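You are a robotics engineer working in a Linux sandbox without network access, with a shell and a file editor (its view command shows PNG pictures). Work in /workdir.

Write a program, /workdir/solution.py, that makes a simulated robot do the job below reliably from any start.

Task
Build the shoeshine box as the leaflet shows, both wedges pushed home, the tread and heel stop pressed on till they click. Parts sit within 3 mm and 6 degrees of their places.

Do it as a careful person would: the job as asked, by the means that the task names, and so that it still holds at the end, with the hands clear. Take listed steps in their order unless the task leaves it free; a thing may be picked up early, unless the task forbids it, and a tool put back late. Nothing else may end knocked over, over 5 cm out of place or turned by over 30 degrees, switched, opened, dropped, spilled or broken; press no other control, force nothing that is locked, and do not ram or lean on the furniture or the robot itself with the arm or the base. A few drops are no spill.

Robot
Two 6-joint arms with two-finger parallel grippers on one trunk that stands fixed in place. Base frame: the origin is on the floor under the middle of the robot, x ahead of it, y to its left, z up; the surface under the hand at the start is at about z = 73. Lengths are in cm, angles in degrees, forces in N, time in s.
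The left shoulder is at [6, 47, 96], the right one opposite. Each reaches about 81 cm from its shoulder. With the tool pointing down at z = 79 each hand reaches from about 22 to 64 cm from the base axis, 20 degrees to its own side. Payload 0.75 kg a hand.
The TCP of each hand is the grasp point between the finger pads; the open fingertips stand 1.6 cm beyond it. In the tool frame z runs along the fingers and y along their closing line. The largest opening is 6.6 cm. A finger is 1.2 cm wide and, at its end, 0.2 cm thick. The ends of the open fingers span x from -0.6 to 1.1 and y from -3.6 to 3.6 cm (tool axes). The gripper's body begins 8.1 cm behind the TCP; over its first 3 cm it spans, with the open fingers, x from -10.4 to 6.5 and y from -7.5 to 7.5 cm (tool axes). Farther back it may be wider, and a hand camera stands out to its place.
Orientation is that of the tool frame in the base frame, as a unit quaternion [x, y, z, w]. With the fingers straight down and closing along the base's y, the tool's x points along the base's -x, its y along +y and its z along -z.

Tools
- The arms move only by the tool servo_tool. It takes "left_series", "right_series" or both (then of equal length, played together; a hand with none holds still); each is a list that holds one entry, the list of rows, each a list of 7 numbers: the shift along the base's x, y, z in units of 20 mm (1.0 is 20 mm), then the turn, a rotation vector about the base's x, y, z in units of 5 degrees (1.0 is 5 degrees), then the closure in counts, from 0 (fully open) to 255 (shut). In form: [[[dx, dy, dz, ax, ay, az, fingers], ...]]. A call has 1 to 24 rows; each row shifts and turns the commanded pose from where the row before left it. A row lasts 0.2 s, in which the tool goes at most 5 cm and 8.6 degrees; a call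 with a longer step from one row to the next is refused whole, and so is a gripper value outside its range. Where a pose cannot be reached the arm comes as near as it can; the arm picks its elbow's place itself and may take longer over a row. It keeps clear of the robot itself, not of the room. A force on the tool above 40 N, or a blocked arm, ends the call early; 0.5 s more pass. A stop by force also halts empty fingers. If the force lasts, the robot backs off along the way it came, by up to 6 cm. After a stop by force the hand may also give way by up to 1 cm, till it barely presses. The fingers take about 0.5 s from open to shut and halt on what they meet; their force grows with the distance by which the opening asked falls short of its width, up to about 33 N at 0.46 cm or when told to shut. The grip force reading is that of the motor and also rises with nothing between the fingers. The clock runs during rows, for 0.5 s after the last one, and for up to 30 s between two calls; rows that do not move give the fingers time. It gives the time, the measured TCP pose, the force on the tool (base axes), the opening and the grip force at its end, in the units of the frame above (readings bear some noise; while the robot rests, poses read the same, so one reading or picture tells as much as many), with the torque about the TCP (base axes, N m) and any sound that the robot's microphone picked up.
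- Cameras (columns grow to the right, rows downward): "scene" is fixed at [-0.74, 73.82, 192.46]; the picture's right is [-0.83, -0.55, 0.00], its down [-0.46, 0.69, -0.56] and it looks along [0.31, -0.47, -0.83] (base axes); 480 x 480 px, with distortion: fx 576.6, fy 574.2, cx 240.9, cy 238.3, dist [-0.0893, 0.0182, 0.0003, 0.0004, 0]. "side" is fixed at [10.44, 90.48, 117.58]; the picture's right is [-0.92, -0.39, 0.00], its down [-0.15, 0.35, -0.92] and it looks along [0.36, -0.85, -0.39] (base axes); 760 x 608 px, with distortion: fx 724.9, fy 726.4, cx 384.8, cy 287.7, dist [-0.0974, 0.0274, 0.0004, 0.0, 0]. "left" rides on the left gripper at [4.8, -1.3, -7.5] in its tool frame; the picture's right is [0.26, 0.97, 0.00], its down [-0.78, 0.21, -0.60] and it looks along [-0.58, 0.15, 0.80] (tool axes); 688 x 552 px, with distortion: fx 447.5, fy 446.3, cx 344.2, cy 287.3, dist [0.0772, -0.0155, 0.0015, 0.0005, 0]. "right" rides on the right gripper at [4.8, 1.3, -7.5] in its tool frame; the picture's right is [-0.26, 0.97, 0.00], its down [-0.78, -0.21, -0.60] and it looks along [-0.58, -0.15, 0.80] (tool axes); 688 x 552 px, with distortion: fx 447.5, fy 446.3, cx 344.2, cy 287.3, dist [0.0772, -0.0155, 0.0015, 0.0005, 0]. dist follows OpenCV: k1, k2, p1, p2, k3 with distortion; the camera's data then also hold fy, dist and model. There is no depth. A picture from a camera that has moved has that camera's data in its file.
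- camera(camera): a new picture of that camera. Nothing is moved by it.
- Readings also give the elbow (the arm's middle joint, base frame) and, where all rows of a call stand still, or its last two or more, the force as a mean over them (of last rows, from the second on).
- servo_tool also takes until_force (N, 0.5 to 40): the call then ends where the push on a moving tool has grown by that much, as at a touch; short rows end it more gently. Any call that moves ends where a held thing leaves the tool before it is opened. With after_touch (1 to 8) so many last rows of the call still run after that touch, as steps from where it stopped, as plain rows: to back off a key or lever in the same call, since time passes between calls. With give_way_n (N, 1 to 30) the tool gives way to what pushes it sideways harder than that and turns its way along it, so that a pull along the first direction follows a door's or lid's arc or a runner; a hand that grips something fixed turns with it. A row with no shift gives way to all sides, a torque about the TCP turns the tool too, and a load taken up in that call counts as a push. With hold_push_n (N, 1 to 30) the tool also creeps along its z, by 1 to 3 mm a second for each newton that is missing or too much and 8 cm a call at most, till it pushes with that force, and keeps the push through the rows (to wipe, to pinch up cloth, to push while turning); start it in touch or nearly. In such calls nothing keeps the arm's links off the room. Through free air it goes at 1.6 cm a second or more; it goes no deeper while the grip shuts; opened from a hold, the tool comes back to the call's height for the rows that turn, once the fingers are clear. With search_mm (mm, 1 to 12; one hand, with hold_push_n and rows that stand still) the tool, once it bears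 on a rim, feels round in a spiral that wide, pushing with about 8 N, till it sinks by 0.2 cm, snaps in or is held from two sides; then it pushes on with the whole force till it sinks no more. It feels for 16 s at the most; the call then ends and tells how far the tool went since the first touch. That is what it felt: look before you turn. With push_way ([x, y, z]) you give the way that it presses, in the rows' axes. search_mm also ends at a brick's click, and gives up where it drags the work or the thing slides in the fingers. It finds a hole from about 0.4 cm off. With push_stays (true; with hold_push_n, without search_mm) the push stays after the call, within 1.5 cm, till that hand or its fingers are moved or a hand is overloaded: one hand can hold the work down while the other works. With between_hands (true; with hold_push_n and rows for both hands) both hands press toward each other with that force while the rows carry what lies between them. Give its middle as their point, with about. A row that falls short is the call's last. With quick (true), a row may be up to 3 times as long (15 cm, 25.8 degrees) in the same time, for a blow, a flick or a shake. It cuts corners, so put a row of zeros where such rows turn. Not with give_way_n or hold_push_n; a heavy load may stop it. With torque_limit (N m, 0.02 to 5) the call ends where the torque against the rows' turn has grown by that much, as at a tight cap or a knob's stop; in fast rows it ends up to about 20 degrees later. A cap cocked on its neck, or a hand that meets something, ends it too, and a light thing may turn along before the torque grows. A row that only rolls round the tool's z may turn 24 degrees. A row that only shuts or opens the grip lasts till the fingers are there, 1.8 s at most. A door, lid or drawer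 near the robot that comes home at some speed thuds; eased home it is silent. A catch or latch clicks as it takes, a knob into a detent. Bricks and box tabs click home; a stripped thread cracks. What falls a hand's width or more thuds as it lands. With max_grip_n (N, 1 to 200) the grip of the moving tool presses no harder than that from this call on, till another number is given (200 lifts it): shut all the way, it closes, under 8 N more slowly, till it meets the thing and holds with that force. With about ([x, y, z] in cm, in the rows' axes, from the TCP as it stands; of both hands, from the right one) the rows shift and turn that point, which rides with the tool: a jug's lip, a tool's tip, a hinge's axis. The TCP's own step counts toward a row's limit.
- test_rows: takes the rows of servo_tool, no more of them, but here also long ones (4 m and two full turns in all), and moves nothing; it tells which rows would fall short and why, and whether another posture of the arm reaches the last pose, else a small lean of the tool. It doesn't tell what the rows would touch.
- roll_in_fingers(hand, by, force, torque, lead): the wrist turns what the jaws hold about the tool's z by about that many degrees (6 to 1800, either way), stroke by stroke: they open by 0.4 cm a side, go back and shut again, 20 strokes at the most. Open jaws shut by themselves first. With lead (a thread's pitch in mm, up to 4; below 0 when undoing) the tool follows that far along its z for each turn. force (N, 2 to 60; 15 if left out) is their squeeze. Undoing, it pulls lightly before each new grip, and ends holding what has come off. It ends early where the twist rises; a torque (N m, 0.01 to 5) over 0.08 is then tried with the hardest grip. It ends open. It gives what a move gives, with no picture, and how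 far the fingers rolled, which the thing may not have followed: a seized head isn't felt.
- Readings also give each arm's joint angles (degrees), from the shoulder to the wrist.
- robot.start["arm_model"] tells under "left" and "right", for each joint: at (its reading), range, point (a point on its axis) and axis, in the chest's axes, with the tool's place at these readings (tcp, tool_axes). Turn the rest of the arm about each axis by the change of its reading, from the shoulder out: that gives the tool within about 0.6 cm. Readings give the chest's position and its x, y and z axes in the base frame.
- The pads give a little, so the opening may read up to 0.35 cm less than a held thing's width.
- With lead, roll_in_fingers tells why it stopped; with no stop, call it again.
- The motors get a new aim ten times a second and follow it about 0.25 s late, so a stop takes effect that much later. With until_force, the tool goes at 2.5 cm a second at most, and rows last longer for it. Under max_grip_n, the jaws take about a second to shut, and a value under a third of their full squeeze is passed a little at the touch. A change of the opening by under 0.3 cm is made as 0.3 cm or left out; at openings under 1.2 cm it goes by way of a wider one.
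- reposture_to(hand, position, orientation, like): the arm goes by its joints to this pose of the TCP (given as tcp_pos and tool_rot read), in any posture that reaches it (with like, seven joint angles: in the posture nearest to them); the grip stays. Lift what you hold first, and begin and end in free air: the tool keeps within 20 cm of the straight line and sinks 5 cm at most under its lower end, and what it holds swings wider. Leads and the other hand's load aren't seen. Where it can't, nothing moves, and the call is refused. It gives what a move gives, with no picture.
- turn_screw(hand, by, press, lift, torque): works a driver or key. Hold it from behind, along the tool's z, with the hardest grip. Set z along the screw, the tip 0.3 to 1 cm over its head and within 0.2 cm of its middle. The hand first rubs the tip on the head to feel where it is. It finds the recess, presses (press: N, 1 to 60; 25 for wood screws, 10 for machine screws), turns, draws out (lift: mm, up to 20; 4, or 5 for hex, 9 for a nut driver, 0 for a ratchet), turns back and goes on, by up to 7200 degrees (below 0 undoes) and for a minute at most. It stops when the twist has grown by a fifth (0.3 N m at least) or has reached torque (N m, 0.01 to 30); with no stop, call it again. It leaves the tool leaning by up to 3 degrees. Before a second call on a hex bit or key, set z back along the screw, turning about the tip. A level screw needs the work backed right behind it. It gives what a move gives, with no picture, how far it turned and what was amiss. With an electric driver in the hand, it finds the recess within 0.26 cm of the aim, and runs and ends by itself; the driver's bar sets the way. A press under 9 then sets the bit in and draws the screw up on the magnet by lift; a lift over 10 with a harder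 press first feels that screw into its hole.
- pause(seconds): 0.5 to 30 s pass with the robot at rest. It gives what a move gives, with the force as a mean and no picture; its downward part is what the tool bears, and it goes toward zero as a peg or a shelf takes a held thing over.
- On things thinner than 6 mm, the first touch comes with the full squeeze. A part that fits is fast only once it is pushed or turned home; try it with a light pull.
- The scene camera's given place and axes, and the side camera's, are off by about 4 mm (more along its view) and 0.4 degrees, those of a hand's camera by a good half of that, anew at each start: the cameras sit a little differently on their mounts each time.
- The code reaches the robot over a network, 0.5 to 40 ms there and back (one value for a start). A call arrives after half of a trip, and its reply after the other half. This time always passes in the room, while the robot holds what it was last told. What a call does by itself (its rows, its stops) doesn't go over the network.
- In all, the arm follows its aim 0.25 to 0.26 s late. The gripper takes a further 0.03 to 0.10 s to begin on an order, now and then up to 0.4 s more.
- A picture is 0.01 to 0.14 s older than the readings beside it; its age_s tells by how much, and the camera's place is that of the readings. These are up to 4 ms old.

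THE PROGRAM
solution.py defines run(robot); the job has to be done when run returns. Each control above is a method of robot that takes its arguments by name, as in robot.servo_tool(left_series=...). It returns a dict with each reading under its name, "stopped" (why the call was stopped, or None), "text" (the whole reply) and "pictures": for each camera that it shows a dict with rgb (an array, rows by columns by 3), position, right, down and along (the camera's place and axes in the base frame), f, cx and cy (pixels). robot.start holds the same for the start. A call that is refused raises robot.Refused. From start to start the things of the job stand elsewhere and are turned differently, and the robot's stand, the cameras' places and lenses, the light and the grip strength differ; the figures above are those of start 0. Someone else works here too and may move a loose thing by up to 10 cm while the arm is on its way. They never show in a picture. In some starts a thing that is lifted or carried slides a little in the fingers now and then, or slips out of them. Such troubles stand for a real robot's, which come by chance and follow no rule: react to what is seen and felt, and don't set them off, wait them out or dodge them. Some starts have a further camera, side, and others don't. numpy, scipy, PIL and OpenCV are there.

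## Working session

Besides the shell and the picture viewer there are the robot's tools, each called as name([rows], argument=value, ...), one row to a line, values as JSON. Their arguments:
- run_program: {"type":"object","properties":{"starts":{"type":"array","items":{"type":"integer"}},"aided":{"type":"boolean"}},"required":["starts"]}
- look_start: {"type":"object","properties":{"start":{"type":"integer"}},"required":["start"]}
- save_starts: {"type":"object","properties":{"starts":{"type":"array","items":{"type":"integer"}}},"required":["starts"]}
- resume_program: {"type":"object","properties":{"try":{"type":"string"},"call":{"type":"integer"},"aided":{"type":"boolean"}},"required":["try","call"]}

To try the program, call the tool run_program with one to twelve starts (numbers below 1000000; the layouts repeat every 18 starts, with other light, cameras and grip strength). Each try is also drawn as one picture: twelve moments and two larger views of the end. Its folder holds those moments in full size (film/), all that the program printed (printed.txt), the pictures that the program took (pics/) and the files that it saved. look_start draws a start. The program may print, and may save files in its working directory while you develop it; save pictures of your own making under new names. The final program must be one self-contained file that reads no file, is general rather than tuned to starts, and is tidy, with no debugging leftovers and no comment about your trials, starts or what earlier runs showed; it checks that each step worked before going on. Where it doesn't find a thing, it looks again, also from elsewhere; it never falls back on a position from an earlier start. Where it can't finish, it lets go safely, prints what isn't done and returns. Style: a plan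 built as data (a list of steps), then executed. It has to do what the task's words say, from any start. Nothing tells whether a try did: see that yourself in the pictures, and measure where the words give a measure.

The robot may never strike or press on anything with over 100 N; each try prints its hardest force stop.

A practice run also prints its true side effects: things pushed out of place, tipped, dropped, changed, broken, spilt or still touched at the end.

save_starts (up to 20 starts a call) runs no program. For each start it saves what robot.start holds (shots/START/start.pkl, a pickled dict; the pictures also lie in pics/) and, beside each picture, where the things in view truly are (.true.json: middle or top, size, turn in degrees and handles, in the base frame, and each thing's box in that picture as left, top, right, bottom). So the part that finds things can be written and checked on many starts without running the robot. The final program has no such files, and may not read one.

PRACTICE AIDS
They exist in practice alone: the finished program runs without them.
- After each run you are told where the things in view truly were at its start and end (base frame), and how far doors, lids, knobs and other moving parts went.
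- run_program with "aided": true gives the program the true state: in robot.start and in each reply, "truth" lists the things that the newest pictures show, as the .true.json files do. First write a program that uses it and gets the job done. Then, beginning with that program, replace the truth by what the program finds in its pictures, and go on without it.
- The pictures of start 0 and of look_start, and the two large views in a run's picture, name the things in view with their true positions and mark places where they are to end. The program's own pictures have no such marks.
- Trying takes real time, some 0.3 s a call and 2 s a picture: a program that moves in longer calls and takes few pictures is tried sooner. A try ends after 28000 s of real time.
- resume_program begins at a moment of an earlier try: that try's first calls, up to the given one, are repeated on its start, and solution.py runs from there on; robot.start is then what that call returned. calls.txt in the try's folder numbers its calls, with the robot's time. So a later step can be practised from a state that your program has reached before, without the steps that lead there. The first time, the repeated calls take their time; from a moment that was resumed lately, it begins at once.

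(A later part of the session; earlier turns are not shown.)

```bash
cd /workdir && cat src/55_making_room.py; cat dev/hooks.py dev/main.py dev/b.sh dev/logw.py
```

```text
# ---------------------------------------------------------------- moving loose parts about

EASY_ENOUGH = 16
PUT_DOWN = {HEEL: [(90, 0), (112, 2), (180, 0)], PILLAR: [(0, 0), (90, 5)], TREAD: [(0, 3)],
            END: [(0, 4), (90, 8)], SIDE: [(0, 0), (90, 8)], DIVIDER: [(0, 0), (90, 8)]}


def transfer_costs(shop, arm, kind, pose, shifts, things, choices=None):
    """For each grasp, the cost of holding a part in a pose, and the twin of that pose in which it is least."""
    poses = pose @ kind.twins
    costs = hold_costs(shop.scene, arm, choices or GRASPS[kind], poses, shifts, things)
    return costs.min(0), poses[costs.argmin(0)]


@dataclass
class Transfer:
    """A way to move a part: the poses in which the grasp takes it and gives it."""
    cost: float = np.inf
    arm: Arm = None
    grasp: Grasp = None
    start: np.ndarray = None
    end: np.ndarray = None


def best_transfer(shop, part, pose, shifts, around=None):
    """The cheapest way to bring a part to a pose, with these things around."""
    kind, best = part.kind, Transfer()
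    around = shop.scene.but(part) if around is None else around
    legs = ((part.pose, [LIFT * Z], around + [part]), (pose, shifts, around + [Thing(kind, pose)]))
    for arm in shop.arms:
        rough = sum(transfer_costs(shop, arm, kind, p, s, None)[0] for p, s, _ in legs) + [g.cost for g in GRASPS[kind]]
        choices = [GRASPS[kind][k] for k in np.argsort(rough)[:2400 // len(kind.twins)] if rough[k] < best.cost]
        if choices:
            (taking, starts), (giving, ends) = (transfer_costs(shop, arm, kind, *leg, choices) for leg in legs)
            costs = taking + giving + [grasp.cost for grasp in choices]
            g = costs.argmin()
            if costs[g] < best.cost:
                best = Transfer(costs[g], arm, choices[g], starts[g], ends[g])
    return best


def pick_up(shop, part, transfer, pose):
    """Takes a part, and names its pose so that the transfer ends with it in this pose."""
    part.pose = transfer.start
    note(" grasp", transfer.arm.side, part.kind.name, transfer.cost, transfer.grasp.width, (transfer.start @ transfer.grasp.pose)[:3, 2], (transfer.end @ transfer.grasp.pose)[:3, 2], transfer.arm.solve(transfer.end @ transfer.grasp.pose))
    shop.take(transfer.arm, part, transfer.grasp)
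    twin = inverse(transfer.end) @ pose
    part.pose, transfer.arm.grasp = part.pose @ twin, transfer.arm.grasp @ twin


def gap_between(things, others):
    skin = np.vstack([thing.skin for thing in things])
    return min((other.distance(skin).min() for other in others), default=np.inf)


def free_places(shop, part):
    """Poses in which a part can be put down safely and out of the way, and a cost for each."""
    kind, random, count = part.kind, np.random.default_rng(0), 12000
    others = shop.scene.but(part) + [ghost for ghost in shop.reserved if ghost.kind is not kind]
    rolls, dislike = random.choice(PUT_DOWN.get(kind, [(0, 0)]), count).T
    rests = {roll: kind.resting(turn(X, roll)) for roll in set(rolls)}
    yaws = np.where(np.arange(count) % 2, random.uniform(0, 360, count), 90 * random.integers(0, 4, count))
    poses = at(*random.uniform((23, -50), (62, 45), (count, 2)).T, 0, yaws) @ np.array([rests[roll] for roll in rolls])
    points = carry(poses, np.vstack([kind.skin[::len(kind.skin) // 20 + 1], kind.hull[::len(kind.hull) // 24 + 1]]))
    gap, surroundings = table_plan(others)(points).min(1), shop.scene.surroundings
    kept = np.flatnonzero((gap > 1.3) & (table_plan([], surroundings.top)(points).min(1) > 0.3))[:500]
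    kept = kept[surroundings.distance(points[kept]).min(1) > 1]
    stands = [Thing(kind, tray.pose @ at(-4.5, -4, 2.4, yaw)) for tray in shop.scene.of(TRAY) if kind is TREAD
              for yaw in (0, 20, 70, 90, 110, 160)]
    own = [thing.pose for thing in stands + shop.reserved if thing.kind is kind
           and gap_between([thing], [other for other in others if other.kind is not TRAY]) > 0.7]
    return (np.vstack([poses[kept], np.reshape(own, (-1, 4, 4))]),
            np.r_[dislike[kept] + 1.2 * np.maximum(4 - gap[kept], 0), np.zeros(len(own))])


def rough_costs(shop, kind, places, leg):
    """For each place, about what it costs to move a part between there and the pose of a leg."""
    totals = [np.full(len(places), np.inf)]
    for arm in shop.arms:
        costs = transfer_costs(shop, arm, kind, *leg)[0] + [grasp.cost for grasp in GRASPS[kind]]
        kept = [g for g in np.argsort(costs)[:70] if np.isfinite(costs[g])]
        for twin in kind.twins[::len(kind.twins) // 8 + 1] if kept and len(places) else ():
            held = hold_costs(shop.scene, arm, [GRASPS[kind][g] for g in kept], places @ twin, [])
            totals.append((held + costs[kept]).min(1))
    return np.min(totals, 0)


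def best_stop(shop, part, pose, shifts, then):
    """The best place to put a part down, such that it can be brought from there to a pose with things then around.

    Returns the whole cost, the transfer to that place, and the place.
    """
    kind, (places, cramped) = part.kind, free_places(shop, part)
    rough = (cramped + rough_costs(shop, kind, places, (part.pose, [LIFT * Z], shop.scene.things))
             + np.minimum(rough_costs(shop, kind, places, (pose, shifts, then)), 40))
    best = (np.inf, None, None)
    for _ in range(min(len(places), 24)):
        k = rough.argmin()
        if not rough[k] < best[0] - 1:
            break
        first = best_transfer(shop, part, places[k], [3 * Z])
        if first.arm:
            second = best_transfer(shop, Thing(kind, places[k]), pose, shifts, then)
            best = min(best, (cramped[k] + first.cost + min(second.cost, 40), first, places[k]), key=lambda b: b[0])
        rough += 3 * (np.abs(places - places[k])[:, :3].max((1, 2)) < 1.2)
        rough[k] = np.inf
    return best


def put_away(shop, arm):
    """Sets down what an arm holds, on the best free place that it reaches with the grasp that it has."""
    part, scene = arm.held, shop.scene
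    places, cramped = free_places(shop, part)
    poses, cramped = (places[:, None] @ part.kind.twins).reshape(-1, 4, 4), np.repeat(cramped, len(part.kind.twins))
    held = [arm.hold]
    costs = hold_costs(scene, arm, held, poses, [])[:, 0] + cramped + np.linalg.norm(poses[:, :3, 3] - part.middle, axis=1) / 10
    some = np.argsort(costs)[:100]
    costs = costs[some] + hold_costs(scene, arm, held, poses[some], [], scene.but(part))[:, 0]
    if np.isinf(costs.min(initial=np.inf)):
        raise Trouble(f"there is no place to put the {part.kind.name} down")
    shop.set_down(arm, poses[some[costs.argmin()]])


def empty_hands(shop, but=None):
    for arm in shop.arms:
        if arm.held and arm is not but:
            put_away(shop, arm)


def first_touch(part, point, way):
    line = point - np.arange(part.kind.reach, 0, -0.05)[:, None] * way
    return line[np.argmax(part.distance(line) < 0.05)]


def best_rake(shop, part):
    """The best way to slide a part into the open, by a push from behind or with the fingertips on top of it.

    Returns the arm, its pose at the touch, the way it comes, the shift, and the small parts that are in the way.
    """
    small = [other for other in shop.loose(*SMALL_KINDS) if other is not part and other not in lying_on(shop, part)]
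    solid, firm = shop.scene.but(part, *small, *lying_on(shop, part)), table_plan([], shop.scene.surroundings.top)
    across = part.pose[:3, 1] if abs(part.pose[2, 1]) < 0.7 else part.pose[:3, 2]
    ways = [unit(across * (s, s, 0)) for s in (1, -1)] if part.kind.reach > 5 else turn(Z, np.arange(0, 360, 30)) @ X
    options, best = [], (np.inf,)
    for way, far in itertools.product(ways, (1.5, 2.2, 3, 4.5, 6, 9, 13)):
        moved = [Thing(part.kind, shifted(part.pose, way * far * k / 3)) for k in (1, 2, 3)]
        if gap_between(moved, solid) > min(0.5, gap_between([part], solid) - 0.1) and firm(moved[-1].middle) > min(2, firm(part.middle) - 0.4):
            hit = [other for other in small if gap_between(moved, [other]) < min(0.5, gap_between([part], [other]) - 0.1)]
            short = Thing(part.kind, shifted(part.pose, way * (far - 0.6)))
            after = max(taking_cost(shop, there, solid + [other for other in small if other not in hit]) for there in (short, moved[-1]))
            options.append((after + far / 3 + 4 * len(hit), way, far, hit))
    for cost, way, far, hit in sorted(options, key=lambda option: option[0]):
        touches = [(first_touch(part, np.r_[part.middle[:2], part.skin[:, 2].min() + 0.6], way), way, 0)]
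        if part.kind.reach > 5 and np.ptp(part.skin[:, 2]) < 2:
            touches.append((first_touch(part, part.middle, -Z), -Z, 5))
        for arm, (point, coming, dislike) in itertools.product(shop.arms, touches):
            if cost + dislike < best[0]:
                poke, pose = best_poke(shop.scene, arm, part, point, coming, way * far)
                best = min(best, (cost + dislike + poke, arm, pose, coming, way * far, hit), key=lambda option: option[0])
    return best[1:]


def rake(shop, part, arm, pose, coming, shift):
    note(" rake", part.kind.name, arm.side, coming, shift)
    rig, start, riders = shop.rig, shifted(pose, -1.2 * coming), lying_on(shop, part)
    pressed = shifted(pose, 0.3 * coming * Z)
    rig.grip(arm, 0)
    shop.travel(arm, backed(start))
    rig.settle(arm, start, within=(0.2, 0.2, 0.12), step=0.7)
    rig.follow(arm, np.vstack([rig.line(arm, pressed, 0.3), rig.line(arm, shifted(pressed, shift), 0.3, pressed)]), dwell=2)
    note("  raked", twist_to(shifted(pressed, shift), arm.tool), rig.reply[arm.side + "_wrist_force"])
    rig.slide(arm, shifted(arm.tool, -0.9 * coming), 0.4)
    rig.slide(arm, backed(arm.tool), 0.8)
    for thing in [part, *riders]:
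        thing.pose = shifted(thing.pose, shift)
    shop.inspect(part, 5)


def lying_on(shop, thing):
    return [other for other in shop.loose() if other is not thing and other.middle[2] > thing.middle[2] + 0.2
            and gap_between([other], [thing]) < 0.3]


def taking_cost(shop, part, around):
    return min(transfer_costs(shop, arm, part.kind, part.pose, [LIFT * Z], around + [part])[0].min() for arm in shop.arms)


def hindrance(shop, part, waiting):
    """A loose neighbour that keeps the hands from a part, if there is one."""
    near = [other for other in shop.loose(*SMALL_KINDS, FOOTREST, BRIDGE)
            if other not in (part, *waiting) and gap_between([other], [part]) < 8]
    near.sort(key=lambda other: gap_between([other], [part]) + other.kind.reach / 5)
    now = min(taking_cost(shop, part, shop.scene.but(part)), 30)
    for gone in [[other] for other in near] + [near]:
        if gone and taking_cost(shop, part, shop.scene.but(part, *gone)) < now - 1:
            return gone[0]
    return None


def loosen(shop, part, waiting=()):
    """Makes one move that helps the hands to get at a part: takes a neighbour away, or rakes the part out."""
    neighbour = hindrance(shop, part, waiting)
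    push = None if neighbour and neighbour.kind.reach <= part.kind.reach else best_rake(shop, part)
    if push and not push[-1]:
        rake(shop, part, *push[:-1])
    elif push or neighbour:
        move_aside(shop, push[-1][0] if push else neighbour, (*waiting, part))
    else:
        raise Trouble(f"no hand gets at the {part.kind.name}")


def bring_within_reach(shop, part, pose, shifts, then=None, waiting=()):
    """Uncovers a part and moves it about till one grasp can bring it to a pose. Returns that transfer.

    Given the things that will stand around then, the part is only put in a good place for that.
    """
    if part in waiting:
        raise Trouble(f"the {part.kind.name} is hemmed in")
    for other in lying_on(shop, part):
        move_aside(shop, other, (*waiting, part))
    shop.inspect(part)
    for _ in range(7):
        direct = Transfer() if then else best_transfer(shop, part, pose, shifts)
        if direct.cost < EASY_ENOUGH:
            return direct
        cost, transfer, place = best_stop(shop, part, pose, shifts, then or shop.scene.but(part))
        note(" direct", direct.cost, "stop", cost, place is not None and place[:3, 3])
        if direct.cost < cost + 4:
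            return direct
        if not transfer:
            loosen(shop, part, waiting)
            continue
        pick_up(shop, part, transfer, place)
        shop.set_down(transfer.arm, place)
        shop.inspect(part, 3)
        if then:
            return None
    raise Trouble(f"no grasp takes the {part.kind.name} where it has to go")
import types, io, os, traceback
NAMES={'box floor':FLOOR,'red side board':SIDE,'divider':DIVIDER,'end board':END,'bridge board':BRIDGE,'red wedge':WEDGE,'pillar':PILLAR,'footrest':FOOTREST,'brass heel stop':HEEL,'rubber tread':TREAD,'board stand':RACK,'fittings board':TRAY}
def true_things(truth):
    out=[]
    for t in truth:
        k=NAMES.get(t['name'])
        if k is None: continue
        R=turn(Z,t['yaw']+180*(k is WEDGE))@(turn(Z,90)@turn(X,t['tilt']) if k is HEEL else np.eye(3)); p=np.array(t['centre'])-R@k.middle
        if k in(RACK,TRAY): p=np.r_[t['centre'][:2],73]
        out.append(Thing(k,frame(R,p))); out[-1].truth=t
    return out
KINDS={k.name:k for k in list(globals().values()) if isinstance(k,Kind)}
CLASSES={k:v for k,v in list(globals().items()) if isinstance(v,type) and v.__module__==__name__}
SEATID={id(q):'S%d%s'%(i,k.name) for k,qs in SEATS.items() for i,q in enumerate(qs)}
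class P(pickle.Pickler):
    def persistent_id(s,o):
        if isinstance(o,Kind): return 'K'+o.name
        if isinstance(o,Log): return 'R'
        if isinstance(o,np.ndarray) and id(o) in SEATID: return SEATID[id(o)]
        if isinstance(o,type) and CLASSES.get(o.__name__) is o: return 'C'+o.__name__
    def reducer_override(s,o):
        if CLASSES.get(type(o).__name__) is type(o) and not isinstance(o,(Kind,Log)): return (object.__new__,(type(o),),{k:(v if k!='rgb' else np.zeros(v.shape[:2]+(0,),np.uint8)) for k,v in o.__dict__.items() if k not in('reply','open_pixels')})
        return NotImplemented
class U(pickle.Unpickler):
    def persistent_load(s,i): return SEATS[KINDS[i[2:]]][int(i[1])] if i[0]=='S' else KINDS[i[1:]] if i[0]=='K' else CLASSES[i[1:]] if i[0]=='C' else s.robot
LOG=[None]
def note(*w):
    r=LOG[0]; print('%4d'%(r.n if r else 0),*[round(float(a),2) if isinstance(a,(float,np.floating)) else a for a in w])
def checkpoint(shop,label):
    n=LOG[0].n; note('==== checkpoint',label,'clock',shop.rig.reply['clock'],'cpu %.0f'%time.process_time())
    with open(f'ck{n}.pkl','wb') as f: P(f).dump((shop,label))
def restore(path,robot=None):
    u=U(open(path,'rb')); u.robot=robot; shop,label=u.load(); shop.scene.__dict__.setdefault('shunned',[]); return shop,label
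def begin(robot,resume=None):
    sys.stdout=open('out.txt','w',buffering=1); LOG[0]=r=Log(robot)
    if not resume: return Workshop(r),None
    run,n=resume; shop,label=restore(f'/workdir/runs/{run}/ck{n}.pkl',r); r.n=n; shop.rig.call('pause',seconds=0.5)
    return shop,label
_Workshop=Workshop
def run(robot):
    shop,label=begin(robot,globals().get('RESUME'))
    try:
        execute(shop); checkpoint(shop,'end')
        withdraw(shop)
        import resource; print('rss',resource.getrusage(0).ru_maxrss//1024,'NOT DONE',[s.name for s in PLAN if not s.done(shop)])
    except Exception: traceback.print_exc(file=sys.stdout)
# usage: b.sh "python statements for /tmp/opt.py"
cd /workdir; echo -e "$1" > /tmp/opt.py; python dev/build.py dev/logw.py dev/hooks.py dev/main.py /tmp/opt.py
import pickle, sys, time
cv2.setNumThreads(1); np.set_printoptions(precision=2,suppress=True,linewidth=200)
class Log:
    def __init__(s,robot):
        s.robot=robot; s.start=robot.start; s.Refused=robot.Refused; s.f=open('log.pkl','wb'); s.n=0; s.truth={}
        s.put('start',{},robot.start)
    def put(s,name,kw,r):
        r=dict(r)
        for t in r.get('truth',[]): s.truth.setdefault((t['name'],tuple(np.round(np.array(t['centre'])/1.0))),t)
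        if name=='camera': r.pop('text',None)
        r['pictures']={c:{k:(v if k!='rgb' else cv2.imencode('.jpg',v[...,::-1],[cv2.IMWRITE_JPEG_QUALITY,97,cv2.IMWRITE_JPEG_SAMPLING_FACTOR,cv2.IMWRITE_JPEG_SAMPLING_FACTOR_444])[1]) for k,v in p.items()} for c,p in r['pictures'].items()}
        pickle.dump((name,kw,r),s.f); s.f.flush()
    def __getattr__(s,name):
        def call(**kw):
            r=getattr(s.robot,name)(**kw); s.n+=1; s.put(name,kw,r); return r
        return call
```

```bash
cd /workdir && python dev/pecks.py 021; cat dev/lab.py; cat dev/cut.sh dev/sum.sh
```

```text
put in the end board 1 1 3 2 1 1 1 6! 1 1 6 1 6 1 3 1 1 1 1
put in the side board 1 1 1 1 1 1 1 3 1 1 1 1 1 1 1 1 1
put in the divider 1 1 1 1 1 1 1 4 1 1 1 1 1 3 3 1
put in the bridge 1 2 1 1 1 1 2 1
put in the wedge 4 3 1 2 1 1 2 1 1 3 1 1 1 2 4 1
put in the pillar 1 1 1 1 1 1 1 1 1 1 1 1 1 1 1 1
put in the footrest 1 2 1 1 1 1 1 1
put in the tread 1 1 1 4 1 5 1 2
put in the heel stop 1 1 1 2 1 1 2 1
import os; os.environ['OMP_NUM_THREADS']=os.environ['OPENBLAS_NUM_THREADS']='1'
import glob, pickle, time, sys
_src=''.join(open(f).read() for f in sorted(glob.glob('/workdir/src/*.py')))
open('/tmp/_all.py','w').write(_src); exec(compile(_src,'/tmp/_all.py','exec'))
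np.set_printoptions(precision=2,suppress=True,linewidth=170); cv2.setNumThreads(1)
def readlog(path):
    out=[]
    with open(path,'rb') as f:
        while True:
            try: out.append(pickle.load(f))
            except (EOFError,pickle.UnpicklingError): return out
def srun(s): return f"{'007' if s<9 else '008'}_start{s}"
def readq(r,h):
    q=Linkage(h).solve(frame(Rotation.from_quat(r[h+'_tool_rot']).as_matrix(),r[h+'_tcp_pos']))
    return np.array(r[h+'_joint angles'])[[0,1,3,4,5,6]] if np.isnan(q).any() else q
ZERO={h:Linkage(h) for h in SIDES}
def load(run,cal=ZERO):
    L=readlog(f'/workdir/runs/{run}/log.pkl'); V=[]; last=L[0][2]; truth={}
    for n,kw,r in L:
        if 'left_tcp_pos' in r: last=r
        for t in r.get('truth',[]): truth.setdefault((t['name'],tuple(np.round(np.array(t['centre'])/1.0))),t)
        for c,p in r['pictures'].items():
            if c in SIDES and n!='start':
                p=dict(p,rgb=cv2.imdecode(p['rgb'],1)[...,::-1].copy()); V.append(View(c,p,{h:(readq(last,h),last[h+'_opening']) for h in SIDES},cal))
    return V,list(truth.values())
NAMES={'box floor':FLOOR,'red side board':SIDE,'divider':DIVIDER,'end board':END,'bridge board':BRIDGE,'red wedge':WEDGE,'pillar':PILLAR,'footrest':FOOTREST,'brass heel stop':HEEL,'rubber tread':TREAD,'board stand':RACK,'fittings board':TRAY}
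def true_things(truth):
    out=[]
    for t in truth:
        k=NAMES.get(t['name'])
        if k is None: continue
        R=turn(Z,t['yaw'])@(turn(X,t['tilt']) if k is HEEL else np.eye(3)); p=np.array(t['centre'])-R@k.middle
        if k in(RACK,TRAY): p=np.r_[t['centre'][:2],73]
        th=Thing(k,frame(R,p)); th.truth=t; out.append(th)
    return out
def overlay(v,things,scale=1,others=None,gamma=1):
    im=cv2.resize((255*(v.rgb[...,::-1]/255)**gamma).astype(np.uint8),None,fx=scale,fy=scale,interpolation=cv2.INTER_CUBIC)
    for t in things:
        P=outline(v,t,others or things,2000)[0]
        for u in v.project(P)[0]: cv2.circle(im,tuple(int(round(a)) for a in (u+.5)*scale-.5),0 if scale<2 else 1,(0,255,0) if t.kind.colour!='grey' else (255,0,255),-1)
    return im
def sheet(ims,cols,scale=1,path='/tmp/a.png'):
    H=max(i.shape[0] for i in ims); W=max(i.shape[1] for i in ims)
    ims=[cv2.copyMakeBorder(i,0,H-i.shape[0],0,W-i.shape[1],0) for i in ims]
    if scale!=1: ims=[cv2.resize(i,None,fx=scale,fy=scale,interpolation=cv2.INTER_AREA if scale<1 else cv2.INTER_CUBIC) for i in ims]
    while len(ims)%cols: ims.append(ims[0]*0)
    cv2.imwrite(path,np.vstack([np.hstack(ims[k:k+cols]) for k in range(0,len(ims),cols)]))
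exec(open('/workdir/dev/logw.py').read()); exec(open('/workdir/dev/hooks.py').read())
def runviews(run,cal,first=0):
    """call number -> View"""
    L=readlog(f'/workdir/runs/{run}/log.pkl'); V={}; last=L[0][2]
    for i,(n,kw,r) in enumerate(L):
        if 'left_tcp_pos' in r: last=r
        for c,p in r['pictures'].items():
            if c in SIDES and n!='start':
                p=dict(p,rgb=cv2.imdecode(p['rgb'],1)[...,::-1].copy()); V[i+first]=View(c,p,{h:(readq(last,h),last[h+'_opening']) for h in SIDES},cal)
    return V
def fingers(v,im,scale=1):
    for h,a in v.arms.items():
        for s in (1,-1):
            P=carry(a.tool,(finger_points(np.linspace(1.6,-3.9,12))+Y*a.opening/2)*(1,s,1)); u,ok=v.project(P)
            for p in u[ok]: cv2.circle(im,tuple(int(round(b)) for b in (p+.5)*scale-.5),1,(0,255,255),-1)
    return im
def crop(v,im,point,r,scale=1):
    u=((v.project(np.array([point]))[0][0]+.5)*scale).astype(int); r=int(r*scale); im=cv2.copyMakeBorder(im,2*r+900,2*r+900,2*r+900,2*r+900,0); u+=2*r+900
    return im[u[1]-r:u[1]+r,u[0]-r:u[0]+r]
def survey_of(s,which=1):
    c0,c1,pairs,poses=pickle.load(open(f'/tmp/cal{s}.pkl','rb')); cal=linkages((c0,c1)[which]); V,truth=load(srun(s),cal); T=true_things(truth)
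    for t,(k,p) in zip(T,poses): t.pose=p
    return V,T,cal,pairs
def aims_of(L):
    """call number -> {side: commanded pose}, where it is known"""
    aim={h:None for h in SIDES}; out={}
    for i,(n,kw,r) in enumerate(L):
        if n=='reposture_to': aim[kw['hand']]=frame(Rotation.from_quat(kw['orientation']).as_matrix(),kw['position'])
        if n=='servo_tool':
            for h in SIDES:
                if h+'_series' in kw and aim[h] is not None:
                    for row in kw[h+'_series'][0]: aim[h]=nudged(aim[h],np.array(row[:6])*ROW_UNITS)
                    if r['stopped'] or any('out of reach' in k for k in r): aim[h]=None
            out[i]=dict(aim)
    return out
def ck(run,call):
    ns=sorted(int(os.path.basename(f)[2:-4]) for f in glob.glob(f'/workdir/runs/{run}/ck*.pkl')); n=max(k for k in ns if k<=call)
    return restore(f'/workdir/runs/{run}/ck{n}.pkl')[0]
_LOGS={}
def logof(run):
    if run not in _LOGS: _LOGS[run]=readlog(f'/workdir/runs/{run}/log.pkl')
    return _LOGS[run]
def views(run,cal,a,b,first=0):
    L=logof(run); V={}; last=L[0][2]
    for i,(n,kw,r) in enumerate(L):
        if 'left_tcp_pos' in r: last=r
        if a<=i+first<=b and n=='camera':
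            for c,p in r['pictures'].items():
                p=dict(p,rgb=cv2.imdecode(p['rgb'],1)[...,::-1].copy()); V[i+first]=View(c,p,{h:(readq(last,h),last[h+'_opening']) for h in SIDES},cal)
    return V
def track(run,name,a,b,first=0,side=None,tol=0.25):
    old=[]
    for i,(n,kw,r) in enumerate(logof(run)):
        if a<=i+first<=b and n=='camera':
            for t in r.get('truth',[]):
                key=np.r_[t['centre'],t['yaw']/8,t['tilt']/8]
                if name in t['name'] and not any(np.abs(key-o).max()<tol for o in old[-8:]):
                    old.append(key); print(i+first,t['name'],t['centre'],t['yaw'],t['tilt'])
def label(im,s):
    im=im.copy(); cv2.putText(im,str(s),(5,28),0,1.0,(0,0,255),2); return im
def rectify(v,pose,xs,zs,y,s=60,g=0.75):
    x=np.arange(*xs,1/s); z=np.arange(zs[1],zs[0],-1/s)
    G=np.stack(np.broadcast_arrays(x[None],y,z[:,None]),-1)
    im=sample(v.rgb,v.project(carry(pose,G.reshape(-1,3)))[0].reshape(len(z),len(x),2))[...,::-1]
    return (255*(im/255)**g).astype(np.uint8).copy()
# usage: cut.sh RUN from to [grep -v pattern] [width]
sed 's/np.float64//g; s/array//g; s/  */ /g; s/\[ /[/g' /workdir/runs/$1/out.txt | awk -v a=$2 -v b=$3 '/^ ?[0-9]+ /{n=$1} n>=a && n<=b' | grep -v "File\|\^\^\|~~\|Traceback\|^ [a-z]\|^<run\|^\$${4:+\\|$4}" | cut -c1-${5:-170}
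# usage: sum.sh RUNPREFIX : troubles of each start
for d in /workdir/runs/$1*; do echo "## $(basename $d)"; awk '/^ *[0-9]+ /{n=$1} /^(put|lay|find|push|press).*: /{print n": "$0} /Error|NOT DONE/{print substr($0,1,110)} /checkpoint end/{print}' $d/out.txt | cut -c1-210; done
```

```bash
cd /workdir && bash dev/sum.sh 021; bash dev/cut.sh 021_start32 195 620 "hint\|found\|scan" 200
```

```text
## 021_start27
1227 ==== checkpoint end clock 2614.5 cpu 221
rss 324 NOT DONE []
## 021_start28
586: put in the bridge: the left arm stopped: stopped in row 14 (left hand): the held thing left the tool; the commanded pose is now the measured one
1393 ==== checkpoint end clock 2973.7 cpu 250
rss 309 NOT DONE []
## 021_start29
1177 ==== checkpoint end clock 2638.2 cpu 225
rss 346 NOT DONE []
## 021_start30
344: put in the end board no. 2: the end board does not sit right
1438 ==== checkpoint end clock 2974.0 cpu 329
rss 352 NOT DONE []
## 021_start31
1300 ==== checkpoint end clock 2725.8 cpu 210
rss 328 NOT DONE []
## 021_start32
218: put in the end board no. 1: the left arm stopped: stopped in row 14 (left hand): the force on the tool passed its limit at 40 N (the readings are from after the stop); the commanded pose is now the measure
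414: put in the end board no. 1: the box is not where it was
481: put in the end board no. 1: the left arm stopped: stopped in row 8 (left hand): the force on the tool passed its limit at 40 N (the readings are from after the stop); the commanded pose is now the measured
756: put in the side board no. 2: the left arm stopped: left hand out of reach, approached as far as the arm can
827: put in the side board no. 2: the left arm stopped: left hand out of reach, approached as far as the arm can
893: put in the side board no. 2: the left arm stopped: left hand out of reach, approached as far as the arm can
961: put in the side board no. 2: the left arm stopped: left hand out of reach, approached as far as the arm can
 965 ==== checkpoint end clock 2235.3 cpu 300
rss 352 NOT DONE ['put in the side board no. 2', 'put in the divider no. 1', 'put in the divider no. 2', 'put 
## 021_start33
1211 ==== checkpoint end clock 2625.2 cpu 246
rss 317 NOT DONE []
## 021_start34
1230 ==== checkpoint end clock 2646.1 cpu 219
rss 335 NOT DONE []
## 021_start35
1278 ==== checkpoint end clock 2823.5 cpu 225
rss 349 NOT DONE []
 196 site 6.49 [41. 4.] 91.0 from [45.05 5.13] -116.26 to -89.0 False
 196 drag left 0.15 13 [0.23 -0.11 -0.97 50.84 16.85 75.33]
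 198 fit 1 | floor 1 87 0.95 [-0.03 0.05 0.01 0.02 0.03 -0.01]
 203 at grasp [0. 0.01 0.09 0.04 0.03 0.14]
 204 closed 1.84 1.84 [0.06 -0.08 0.09 -0.11 -0.18 -0.01]
 218 site 1.43 [40.69 4.12] 89.59 from [40.69 4.12] -90.41 to -90.41 False
 218 ==== checkpoint put in the end board no. 1 clock 568.7 cpu 108
put in the end board no. 1: the left arm stopped: stopped in row 14 (left hand): the force on the tool passed its limit at 40 N (the readings are from after the stop); the commanded pose is now the me
 225 ==== checkpoint put in the end board no. 1 clock 591.9 cpu 109
 277 stock [('floor', 0.84, 805)]
 277 ==== checkpoint put in the end board no. 1 clock 695.5 cpu 143
 285 grasp left end board 2.32 3.0 [-0.5 0.05 -0.87] [-0. -0.5 -0.87] [50.3 46.56 50.75 25.86 61.87 133.1 ]
 288 fit 1 | end board 1 115 0.83 [-0.03 0.01 -0.01 -0.06 0. -0.03]
 294 at grasp [-0.06 0.05 -0.04 0.02 0.13 -0.16]
 295 closed 2.92 3.0 [-0.06 0.02 -0.03 -0.06 0.13 -0.02]
 305 fit 3 | floor 1 266 0.75 [0.05 0.06 -0.01 0.02 0.09 -0.27] | end board 1 235 0.79 [0.11 0.27 -0.08 0.45 -0.53 0.04]
 305 fit 3 | floor 1 264 0.76 [-0. -0. -0. 0.04 0.17 -0.05] | end board 1 235 0.79 [-0. 0. -0.01 0.01 -0.02 0. ]
 305 seen 3.15 [0.11 -1.04 -0.02 0.11 -1.03 0.02]
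 325 fit 9 | floor 1 794 0.79 [0.02 -0.06 -0.05 0.17 -0.05 0.25] | end board 1 710 0.80 [-0.02 0.02 0.01 0.08 0.09 0.07]
 325 fit 9 | floor 1 820 0.81 [-0.01 -0.01 0.01 0.15 -0.07 0.16] | end board 1 710 0.80 [0.01 0.01 -0. 0.04 -0.04 -0.01]
 325 seen 1.84 [0.01 -0.34 -0. 0.01 -0.33 0. ]
 325 mouth 1.84 [0.01 -0.34 -0. 0.01 -0.33 0. ]
 327 dipped [-0.01 -0.01 0.15 -0.1 0.01 0.14]
 328 pecked 0.88 [0.09 -0.44 -0. 0.09 -0.42 0. ] [1.8, -1.8, -1.0]
 338 fit 3 | floor 1 207 0.51 [-0. -0.04 0. -0.02 0.01 0.38] | end board 1 271 0.86 [-0.11 0.33 -0.1 1.39 0.45 -0.08]
 338 fit 3 | floor 1 208 0.50 [-0.01 -0. -0. -0.02 0.01 0.05] | end board 1 255 0.86 [-0. 0.02 -0. 0.12 0.01 -0.01]
 338 seen 1.74 [0.02 -0.81 0.05 0.02 -0.81 -0.05]
 343 mouth 1.95 [-0.1 -0.23 -0.01 -0.1 -0.23 0.01]
 345 dipped [0.08 -0.12 0.23 -0.19 0.07 0.39]
 346 pecked 1.25 [-0.02 -0.34 -0.01 -0.02 -0.36 0.01] [-1.1, 0.8, 1.0]
 355 fit 3 | floor 1 211 0.57 [0. -0.09 0.02 0.02 0.03 -0.03] | end board 1 252 0.80 [-0.01 0.23 -0.04 0.89 -0.08 -0.2 ]
 355 fit 3 | floor 1 211 0.57 [-0. -0.01 0.01 0.08 0.02 0. ] | end board 1 252 0.80 [-0. -0. 0. 0. -0.01 -0. ]
 355 seen 1.79 [0.12 -0.58 -0.01 0.12 -0.53 0.01]
 359 mouth 1.57 [0.14 -0.34 0. 0.14 -0.34 -0. ]
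 361 dipped [0.06 -0.01 0.24 -0.09 0.22 0.34]
 362 pecked 1.36 [-0.07 -0.11 -0.02 -0.07 -0.11 0.02] [0.3, 0.1, 0.1]
 371 fit 3 | floor 1 230 0.54 [0.01 0.11 0.01 -0.02 -0.02 0.06] | end board 1 220 0.76 [-0.08 0.4 -0.17 1.56 0.29 -0.08]
 371 fit 3 | floor 1 237 0.52 [-0. 0.01 0. -0.12 0.01 -0.08] | end board 1 220 0.76 [0. 0. -0. -0.03 -0.01 -0.02]
 371 seen 1.67 [-0.02 -0.46 0.02 -0.02 -0.45 -0.02]
 376 mouth 1.67 [-0.05 -0.32 0.01 -0.05 -0.32 -0.01]
 378 dipped [0.07 -0.16 0.31 -0.24 -0.46 -0.04]
 379 pecked 1.24 [-0.01 -0.36 0.03 -0.01 -0.37 -0.03] [0.3, -0.9, 0.0]
 386 fit 3 | floor 1 226 0.48 [-0.01 -0.15 -0. -0.01 -0.01 -0.11] | end board 1 218 0.81 [-0. 0.25 -0.08 1.14 0.05 0.22]
 386 fit 3 | floor 1 230 0.48 [0. -0.03 -0. -0.06 -0.02 -0.08] | end board 1 218 0.80 [-0. -0. 0. 0.01 0. 0.01]
 386 seen 1.69 [-0.03 -0.62 0. -0.03 -0.68 -0. ]
 391 mouth 1.83 [-0.09 -0.08 -0. -0.09 -0.09 0. ]
 393 dipped [0.13 -0.03 0.2 -0.11 -0.19 -0.11]
 394 pecked 1.25 [-0.07 -0.22 0. -0.07 -0.26 -0. ] [-4.4, 2.5, -0.3]
 401 fit 3 | floor 1 224 0.51 [0. -0.11 -0. 0. 0. 0.11] | end board 1 245 0.78 [0.02 0.03 -0. 0.06 -0.07 -0.08]
 401 fit 3 | floor 1 227 0.52 [-0. -0.02 0. -0.06 0.02 -0.04] | end board 1 244 0.77 [0. -0. -0. -0. -0. 0.]
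 401 seen 1.61 [-0.03 -0.61 0.01 -0.03 -0.61 -0.01]
 403 mouth 1.85 [-0.05 -0.36 0.01 -0.05 -0.38 -0.01]
 405 dipped [0.03 -0.07 0.19 -0.27 -0.1 0.01]
 406 pecked 1.26 [-0.07 -0.37 -0.02 -0.07 -0.33 0.02] [4.4, -4.8, 1.1]
 414 fit 3 | floor 1 214 0.33 [-0.03 -0. 0.04 -0.04 -0.04 0. ] | end board 1 264 0.82 [-0.05 0.3 -0.08 1.31 0.19 0.16]
put in the end board no. 1: the box is not where it was
 415 ==== checkpoint put in the end board no. 1 clock 998.1 cpu 154
 444 stock [('floor', 0.92, 340)]
 444 ==== checkpoint put in the end board no. 1 clock 1062.4 cpu 170
 452 fit 3 | floor 1 263 0.73 [0.08 0.03 0.03 -0.01 -0.03 -0.04] | end board 1 235 0.84 [0.05 -0.15 0.07 -0.43 -0.06 -0.04]
 452 fit 3 | floor 1 271 0.72 [0. -0. 0.01 0.02 -0.13 -0.02] | end board 1 235 0.83 [0. -0. 0.01 -0.11 -0.01 -0.02]
 452 seen 3.62 [0.1 -0.52 -0.03 0.1 -0.51 0.03]
 470 fit 9 | floor 1 760 0.74 [-0.03 -0. -0.04 0.03 -0.13 -0.07] | end board 1 738 0.84 [-0.01 0.02 -0.04 -0.15 -0.05 0.04]
 470 fit 9 | floor 1 743 0.79 [-0.01 -0.02 -0.02 0.11 -0.27 0.05] | end board 1 747 0.85 [0.01 -0. 0. -0.01 -0.03 -0.01]
 470 seen 1.9 [-0.13 -0.32 -0.02 -0.13 -0.33 0.02]
 475 mouth 1.81 [-0.07 -0.22 -0.01 -0.07 -0.22 0.01]
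 477 dipped [-0.01 -0. -0.01 -0.03 -0.18 -0.21]
 478 pecked 0.86 [0.1 -0.39 0. 0.1 -0.4 -0. ] [1.1, -0.2, -1.5]
 479 pushed 0.14 [0.02 0.05 0.02 0.02 0.06 -0.02] [-2.4, 4.6, -1.6]
 480 pushed 0.14 [-0.02 0.09 0.01 -0.02 0.07 -0.01] [-7.7, 9.8, -2.4]
 481 pushed 0.13 [-0.04 0.23 0.01 -0.04 0.2 -0.01] [-6.2, 8.2, -1.0]
put in the end board no. 1: the left arm stopped: stopped in row 8 (left hand): the force on the tool passed its limit at 40 N (the readings are from after the stop); the commanded pose is now the mea
 489 ==== checkpoint put in the end board no. 2 clock 1169.4 cpu 174
 543 stock [('end board', 0.81, 477), ('floor', 0.87, 711)]
 543 ==== checkpoint put in the end board no. 2 clock 1281.0 cpu 197
 551 grasp left end board 0.01 1.2 [0. 0. -1.] [0. 0. -1.] [40.12 25.1 85.56 4.6 70.96 40.48]
 554 fit 1 | end board 1 109 0.83 [-0.01 -0. -0.01 -0. 0.07 0.03]
 560 at grasp [-0.03 0. 0.03 -0.03 0.07 -0.15]
 561 closed 1.15 1.2 [0.04 -0.04 0.03 -0.05 -0.09 -0.23]
 573 fit 3 | end board 2 191 0.86 [0.07 -0.05 -0.05 -0. -0.1 0.2 ] | end board 1 403 0.83 [0.04 0.13 0.06 0.45 -0.06 0.25]
 573 fit 3 | floor 1 191 0.87 [0.01 0.01 -0.03 0.11 -0.17 0. ] | end board 1 400 0.83 [0.01 0. -0. 0.02 -0.06 -0.03]
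 573 seen 3.31 [-0.21 -1.09 -0.02 -0.21 -1.1 0.02]
 586 fit 9 | end board 2 780 0.84 [-0.05 0.01 0.02 -0.01 0.01 -0.12] | end board 1 937 0.84 [-0. 0.03 -0. 0.06 -0.01 -0.05]
 586 fit 9 | floor 1 771 0.83 [-0. 0. 0. -0.01 -0.01 -0.02] | end board 1 936 0.84 [0. 0. 0. 0.01 -0.01 -0. ]
 586 seen 1.64 [0.03 -0.37 -0. 0.03 -0.38 0. ]
 588 mouth 1.69 [-0.03 -0.33 -0.01 -0.03 -0.34 0.01]
 589 dipped [-0.08 0.12 -0.07 0.27 0.13 -0.1 ]
 590 pecked 0.89 [-0.06 -0.24 -0.01 -0.06 -0.25 0.01] [-2.2, 0.9, -1.6]
 599 fit 3 | end board 2 183 0.39 [-0.06 -0. 0.06 0.07 -0.05 -0.45] | end board 1 253 0.49 [-0.11 0.1 -0.07 0.49 0.03 -0.63]
 599 fit 3 | floor 1 182 0.46 [-0.01 0.01 0.02 0.35 -0.28 -0.21] | end board 1 253 0.50 [0. 0.01 -0. 0.04 -0.04 -0.04]
 599 SLID 0.49 0.65 [0.26 0.43 -0.22 1.77 -0.52 0.51]
 599 fit 3 | end board 2 222 0.53 [-0.03 -0.05 0.03 0.04 -0.03 0.03] | end board 1 256 0.65 [0.01 0.02 -0.03 0.04 -0.03 -0.04]
 599 fit 3 | floor 1 222 0.53 [0. -0. -0. 0.07 -0.04 0.05] | end board 1 256 0.66 [-0.01 -0. -0. -0. 0.05 -0.02]
 599 seen 1.18 [-0.21 -1.03 -0.03 -0.21 -1.1 0.03]
 604 mouth 1.76 [-0.04 -0.23 -0.01 -0.04 -0.23 0.01]
 606 dipped [0.03 -0.08 0.31 -0.2 -0.14 0.04]
 607 pecked 0.92 [-0.09 -0.52 -0.01 -0.09 -0.54 0.01] [0.4, 0.9, 0.2]
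 617 fit 3 | end board 2 165 0.54 [0.08 0.04 -0.07 -0.13 0.1 0.51] | end board 1 253 0.83 [-0.22 -0.48 0.28 -1.97 0.65 -0.06]
 617 fit 3 | floor 1 165 0.62 [0.03 0.01 -0.02 -0.2 0.23 0.05] | end board 1 250 0.84 [-0.02 -0.01 0. -0.04 0.08 0.03]
 617 seen 2.22 [0.36 0.06 0.05 0.36 0.18 -0.05]
```

```bash
cd /workdir && for d in runs/021_start*; do echo "## $d"; sed 's/  */ /g; s/\[ /[/g' $d/out.txt | awk '/checkpoint/{e=($0~/end board/)} e && /grasp (left|right) end|dipped|pecked|pushed|MISFIT|SLID/{print}' | cut -c1-110 | awk '/pushed/{printf " p%s", $3; next} /dipped/{printf "\n   dip %s %s %s", $3,$4,$5; next} /pecked/{printf " -> %s y%s", $3, $5; next} {printf "\n%s", $0}'; echo; done
```

```text
## runs/021_start27

 179 grasp left end board 3.34 3.0 [0.5 0.03 -0.87] [0.03 -0.5 -0.87] [50.98 50.04 44.37 19.9 61.05 -43.23]
   dip [0.02 0.07 -0.02 -> 0.84 y-0.43 p0.07 p0.2 p0.05
 241 MISFIT end board [0.04 0.08 0.04 0.04 0.11 0.05] [-0.11 0.07 -0.23]
 252 grasp left end board 0.0 3.0 [0. -0. -1.] [0. 0. -1.] [41.58 25.27 83.39 0.65 70.54 133.02]
   dip [-0.03 -0.12 0.07 -> 0.87 y-0.52 p0.08 p0.05
 301 MISFIT end board [0.04 -0.08 0.05 0.04 -0.1 0.06] [-0.02 0.05 0.12]
## runs/021_start28

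 97 grasp left end board 6.17 3.0 [0.68 -0.18 -0.71] [0.07 -0.7 -0.71] [45.82 49.77 50.89 40.51 46.61 -55.25]
   dip [0.02 0.03 0.18 -> 1.1 y-0.26
   dip [0.01 0.02 0. -> 0.9 y-0.53
   dip [0.11 0.02 0.14 -> 0.72 y-0.77 p0.04
 187 MISFIT end board [0.04 0.02 0.06 0.04 0.07 0.07] [-0.07 0.08 -0.39]
 197 grasp left end board 0.08 3.0 [0.13 -0.03 -0.99] [-0.01 0.13 -0.99] [41.63 34.65 67.45 -0.65 83.2 139.33]
 216 SLID 0.28 0.89 [-0.12 1.14 -0.32 4.91 0.53 -0.05]
   dip [0.22 0.08 0.25 -> 1.29 y-0.03
   dip [0.01 -0.07 0.09 -> 0.86 y-0.33 p0.14 p0.06
 268 MISFIT end board [-0.08 -0.03 0.12 -0.08 -0.02 0.12] [-0.12 0.02 -0.11]
## runs/021_start29

 189 grasp left end board 4.14 3.0 [0.77 0.18 -0.61] [-0.08 -0.79 -0.61] [47.71 50.51 54.12 55.79 46.69 108.83
   dip [-0.07 -0.07 0.15 -> 0.79 y-0.56 p0.08 p0.05
 243 MISFIT end board [-0.01 0. 0.05 -0.01 0.02 0.05] [-0.07 0.03 -0.13]
 255 grasp left end board 0.25 3.0 [0.13 0.03 -0.99] [-0.01 -0.13 -0.99] [39.86 32.13 72.04 10.26 70.69 126.04
   dip [0.03 0.01 0. -> 0.85 y-0.32 p0.13 p0.08 p0.04
 308 MISFIT end board [0.07 -0.03 0.02 0.07 -0.01 0.02] [-0.1 0.02 -0.13]
## runs/021_start30

 132 grasp left end board 6.1 3.0 [0.79 -0.04 -0.61] [-0.04 -0.79 -0.61] [52.58 54.56 47.04 42.26 46.64 112.34
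   dip [0.04 -0.02 -0.02 -> 0.86 y-0.4 p0.17 p0.15 p0.15
 187 MISFIT end board [-0.04 0.04 0.05 -0.04 0. 0.06] [0.31 0.04 0.31]
 197 grasp left end board 0.5 3.0 [0.26 -0.01 -0.97] [-0.01 -0.26 -0.97] [43.58 30.83 75.73 7.33 65.8 -56.76]
   dip [-0.02 -0.03 -0.03 -> 0.89 y-0.49
 252 SLID 0.28 0.79 [-0.03 0.7 -0.28 2.99 0.04 -0.04]
   dip [0.09 -0.04 0.08 -> 1.04 y-0.6
   dip [0.27 0.04 0.22 -> 1.26 y-0.27
   dip [0.19 -0.07 0.25 -> 1.28 y-0.28
   dip [0.14 -0.03 0.2 -> 1.22 y-0.23
   dip [0.05 -0.06 0.05 -> 0.85 y-0.46 p0.11 p0.09 p0.08
 335 MISFIT end board [0.06 0.54 0.05 0.06 0.56 0.05] [0.15 -0.02 -0.13]
 344 MISFIT end board [0.04 0.49 0.06 0.04 0.48 0.05] [0.32 -0.05 0.07]
## runs/021_start31

 208 grasp left end board 0.35 1.2 [0.03 0.26 -0.97] [0.25 0.07 -0.97] [24.72 42.39 58.24 -8.98 68.75 -137.71]
 237 grasp left end board 3.85 3.0 [0.23 -0.76 -0.61] [0.07 -0.79 -0.61] [42.49 50.49 54.33 52.05 43.56 107.3 
   dip [-0.06 0.01 0.05 -> 0.82 y-0.4 p0.18 p0.08 p0.09
 296 MISFIT end board [0.03 0.09 0.08 0.03 0.1 0.08] [0.03 0.02 -0.13]
 307 grasp left end board 0.29 3.0 [0.26 -0.02 -0.97] [0.02 -0.26 -0.97] [33.1 28.08 80.01 14.84 63.25 -59.2 ]
   dip [0.03 0.03 -0.01 -> 0.83 y-0.3 p0.11 p0.06
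 359 MISFIT end board [0.02 0.08 0.01 0.02 0.03 0.02] [-0.01 0.05 0.41]
## runs/021_start32

 285 grasp left end board 2.32 3.0 [-0.5 0.05 -0.87] [-0. -0.5 -0.87] [50.3 46.56 50.75 25.86 61.87 133.1 ]
   dip [-0.01 -0.01 0.15 -> 0.88 y-0.44
   dip [0.08 -0.12 0.23 -> 1.25 y-0.34
   dip [0.06 -0.01 0.24 -> 1.36 y-0.11
   dip [0.07 -0.16 0.31 -> 1.24 y-0.36
   dip [0.13 -0.03 0.2 -> 1.25 y-0.22
   dip [0.03 -0.07 0.19 -> 1.26 y-0.37
   dip [-0.01 -0. -0.01 -> 0.86 y-0.39 p0.14 p0.14 p0.13
 551 grasp left end board 0.01 1.2 [0. 0. -1.] [0. 0. -1.] [40.12 25.1 85.56 4.6 70.96 40.48]
   dip [-0.08 0.12 -0.07 -> 0.89 y-0.24
 599 SLID 0.49 0.65 [0.26 0.43 -0.22 1.77 -0.52 0.51]
   dip [0.03 -0.08 0.31 -> 0.92 y-0.52
   dip [-0.05 -0.07 0.2 -> 1.22 y-0.28
   dip [0.19 -0.03 0.24 -> 1.3 y-0.1
   dip [0.08 0.01 0.16 -> 1.23 y-0.22
   dip [0.01 0.06 0.03 -> 0.87 y-0.6 p0.23 p0.23 p0.22
 682 MISFIT end board [-0.05 -0.09 0.02 -0.05 -0.12 -0. ] [-0.12 -0.16 0.3 ]
## runs/021_start33

 197 grasp left end board 1.96 3.0 [0.6 0.09 -0.79] [0.1 -0.6 -0.79] [49.75 43.95 58.53 25.77 46.6 -41.72]
   dip [0.09 -0.07 0.08 -> 0.81 y-0.54 p0.09 p0.03
 254 MISFIT end board [-0.05 0.02 0.05 -0.05 -0.01 0.06] [0.01 0.08 0.22]
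 265 grasp left end board 0.07 3.0 [0.13 0.02 -0.99] [-0.02 0.13 -0.99] [44.84 27.37 80.1 -4.28 78.07 147.19]
   dip [0.3 -0.02 0.24 -> 1.23 y-0.13
   dip [0.27 -0.1 0.19 -> 1.19 y-0.3
   dip [0.08 0.03 0.07 -> 0.84 y-0.37 p0.09 p0.06
 351 MISFIT end board [0.14 -0.06 0.08 0.14 -0.11 0.07] [-0.15 -0.12 0.38]
## runs/021_start34

 129 grasp left end board 6.92 3.0 [0.7 -0.13 -0.71] [-0. -0.71 -0.71] [51.31 51.89 48.23 34.89 47.8 124.78]
   dip [-0.03 0.02 -0.05 -> 0.83 y-0.52 p0.16 p0.03
 183 MISFIT end board [0.06 -0.04 0.05 0.06 -0. 0.06] [-0. 0.1 -0.31]
 192 grasp left end board 0.01 1.2 [0. -0. -1.] [0. 0. -1.] [45.23 34.89 69.7 -2.22 74.27 45.85]
   dip [-0.04 0.01 -0.03 -> 0.86 y-0.32 p0.02
 248 MISFIT end board [-0.02 0.04 0.04 -0.02 0.02 0.05] [-0.16 0.13 0.21]
## runs/021_start35

 209 grasp left end board 5.6 3.0 [0.61 -0.04 -0.79] [0.05 -0.61 -0.79] [49.27 48.78 49.6 31.01 50.93 138.76]
   dip [-0.01 0.05 0.02 -> 0.86 y-0.4 p0.1 p0.02
 268 MISFIT end board [-0.02 0.03 0.02 -0.02 0.03 0.03] [-0.01 0.11 -0.05]
 277 grasp left end board 0.02 1.2 [0. 0. -1.] [0. 0. -1.] [42.05 29.07 78.94 5.03 70.57 52.19]
   dip [0.01 -0.03 0.01 -> 0.85 y-0.46 p0.15 p0.05
 335 MISFIT end board [-0. 0.02 0.02 -0. 0.02 0.03] [-0.01 0.08 0.03]
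```

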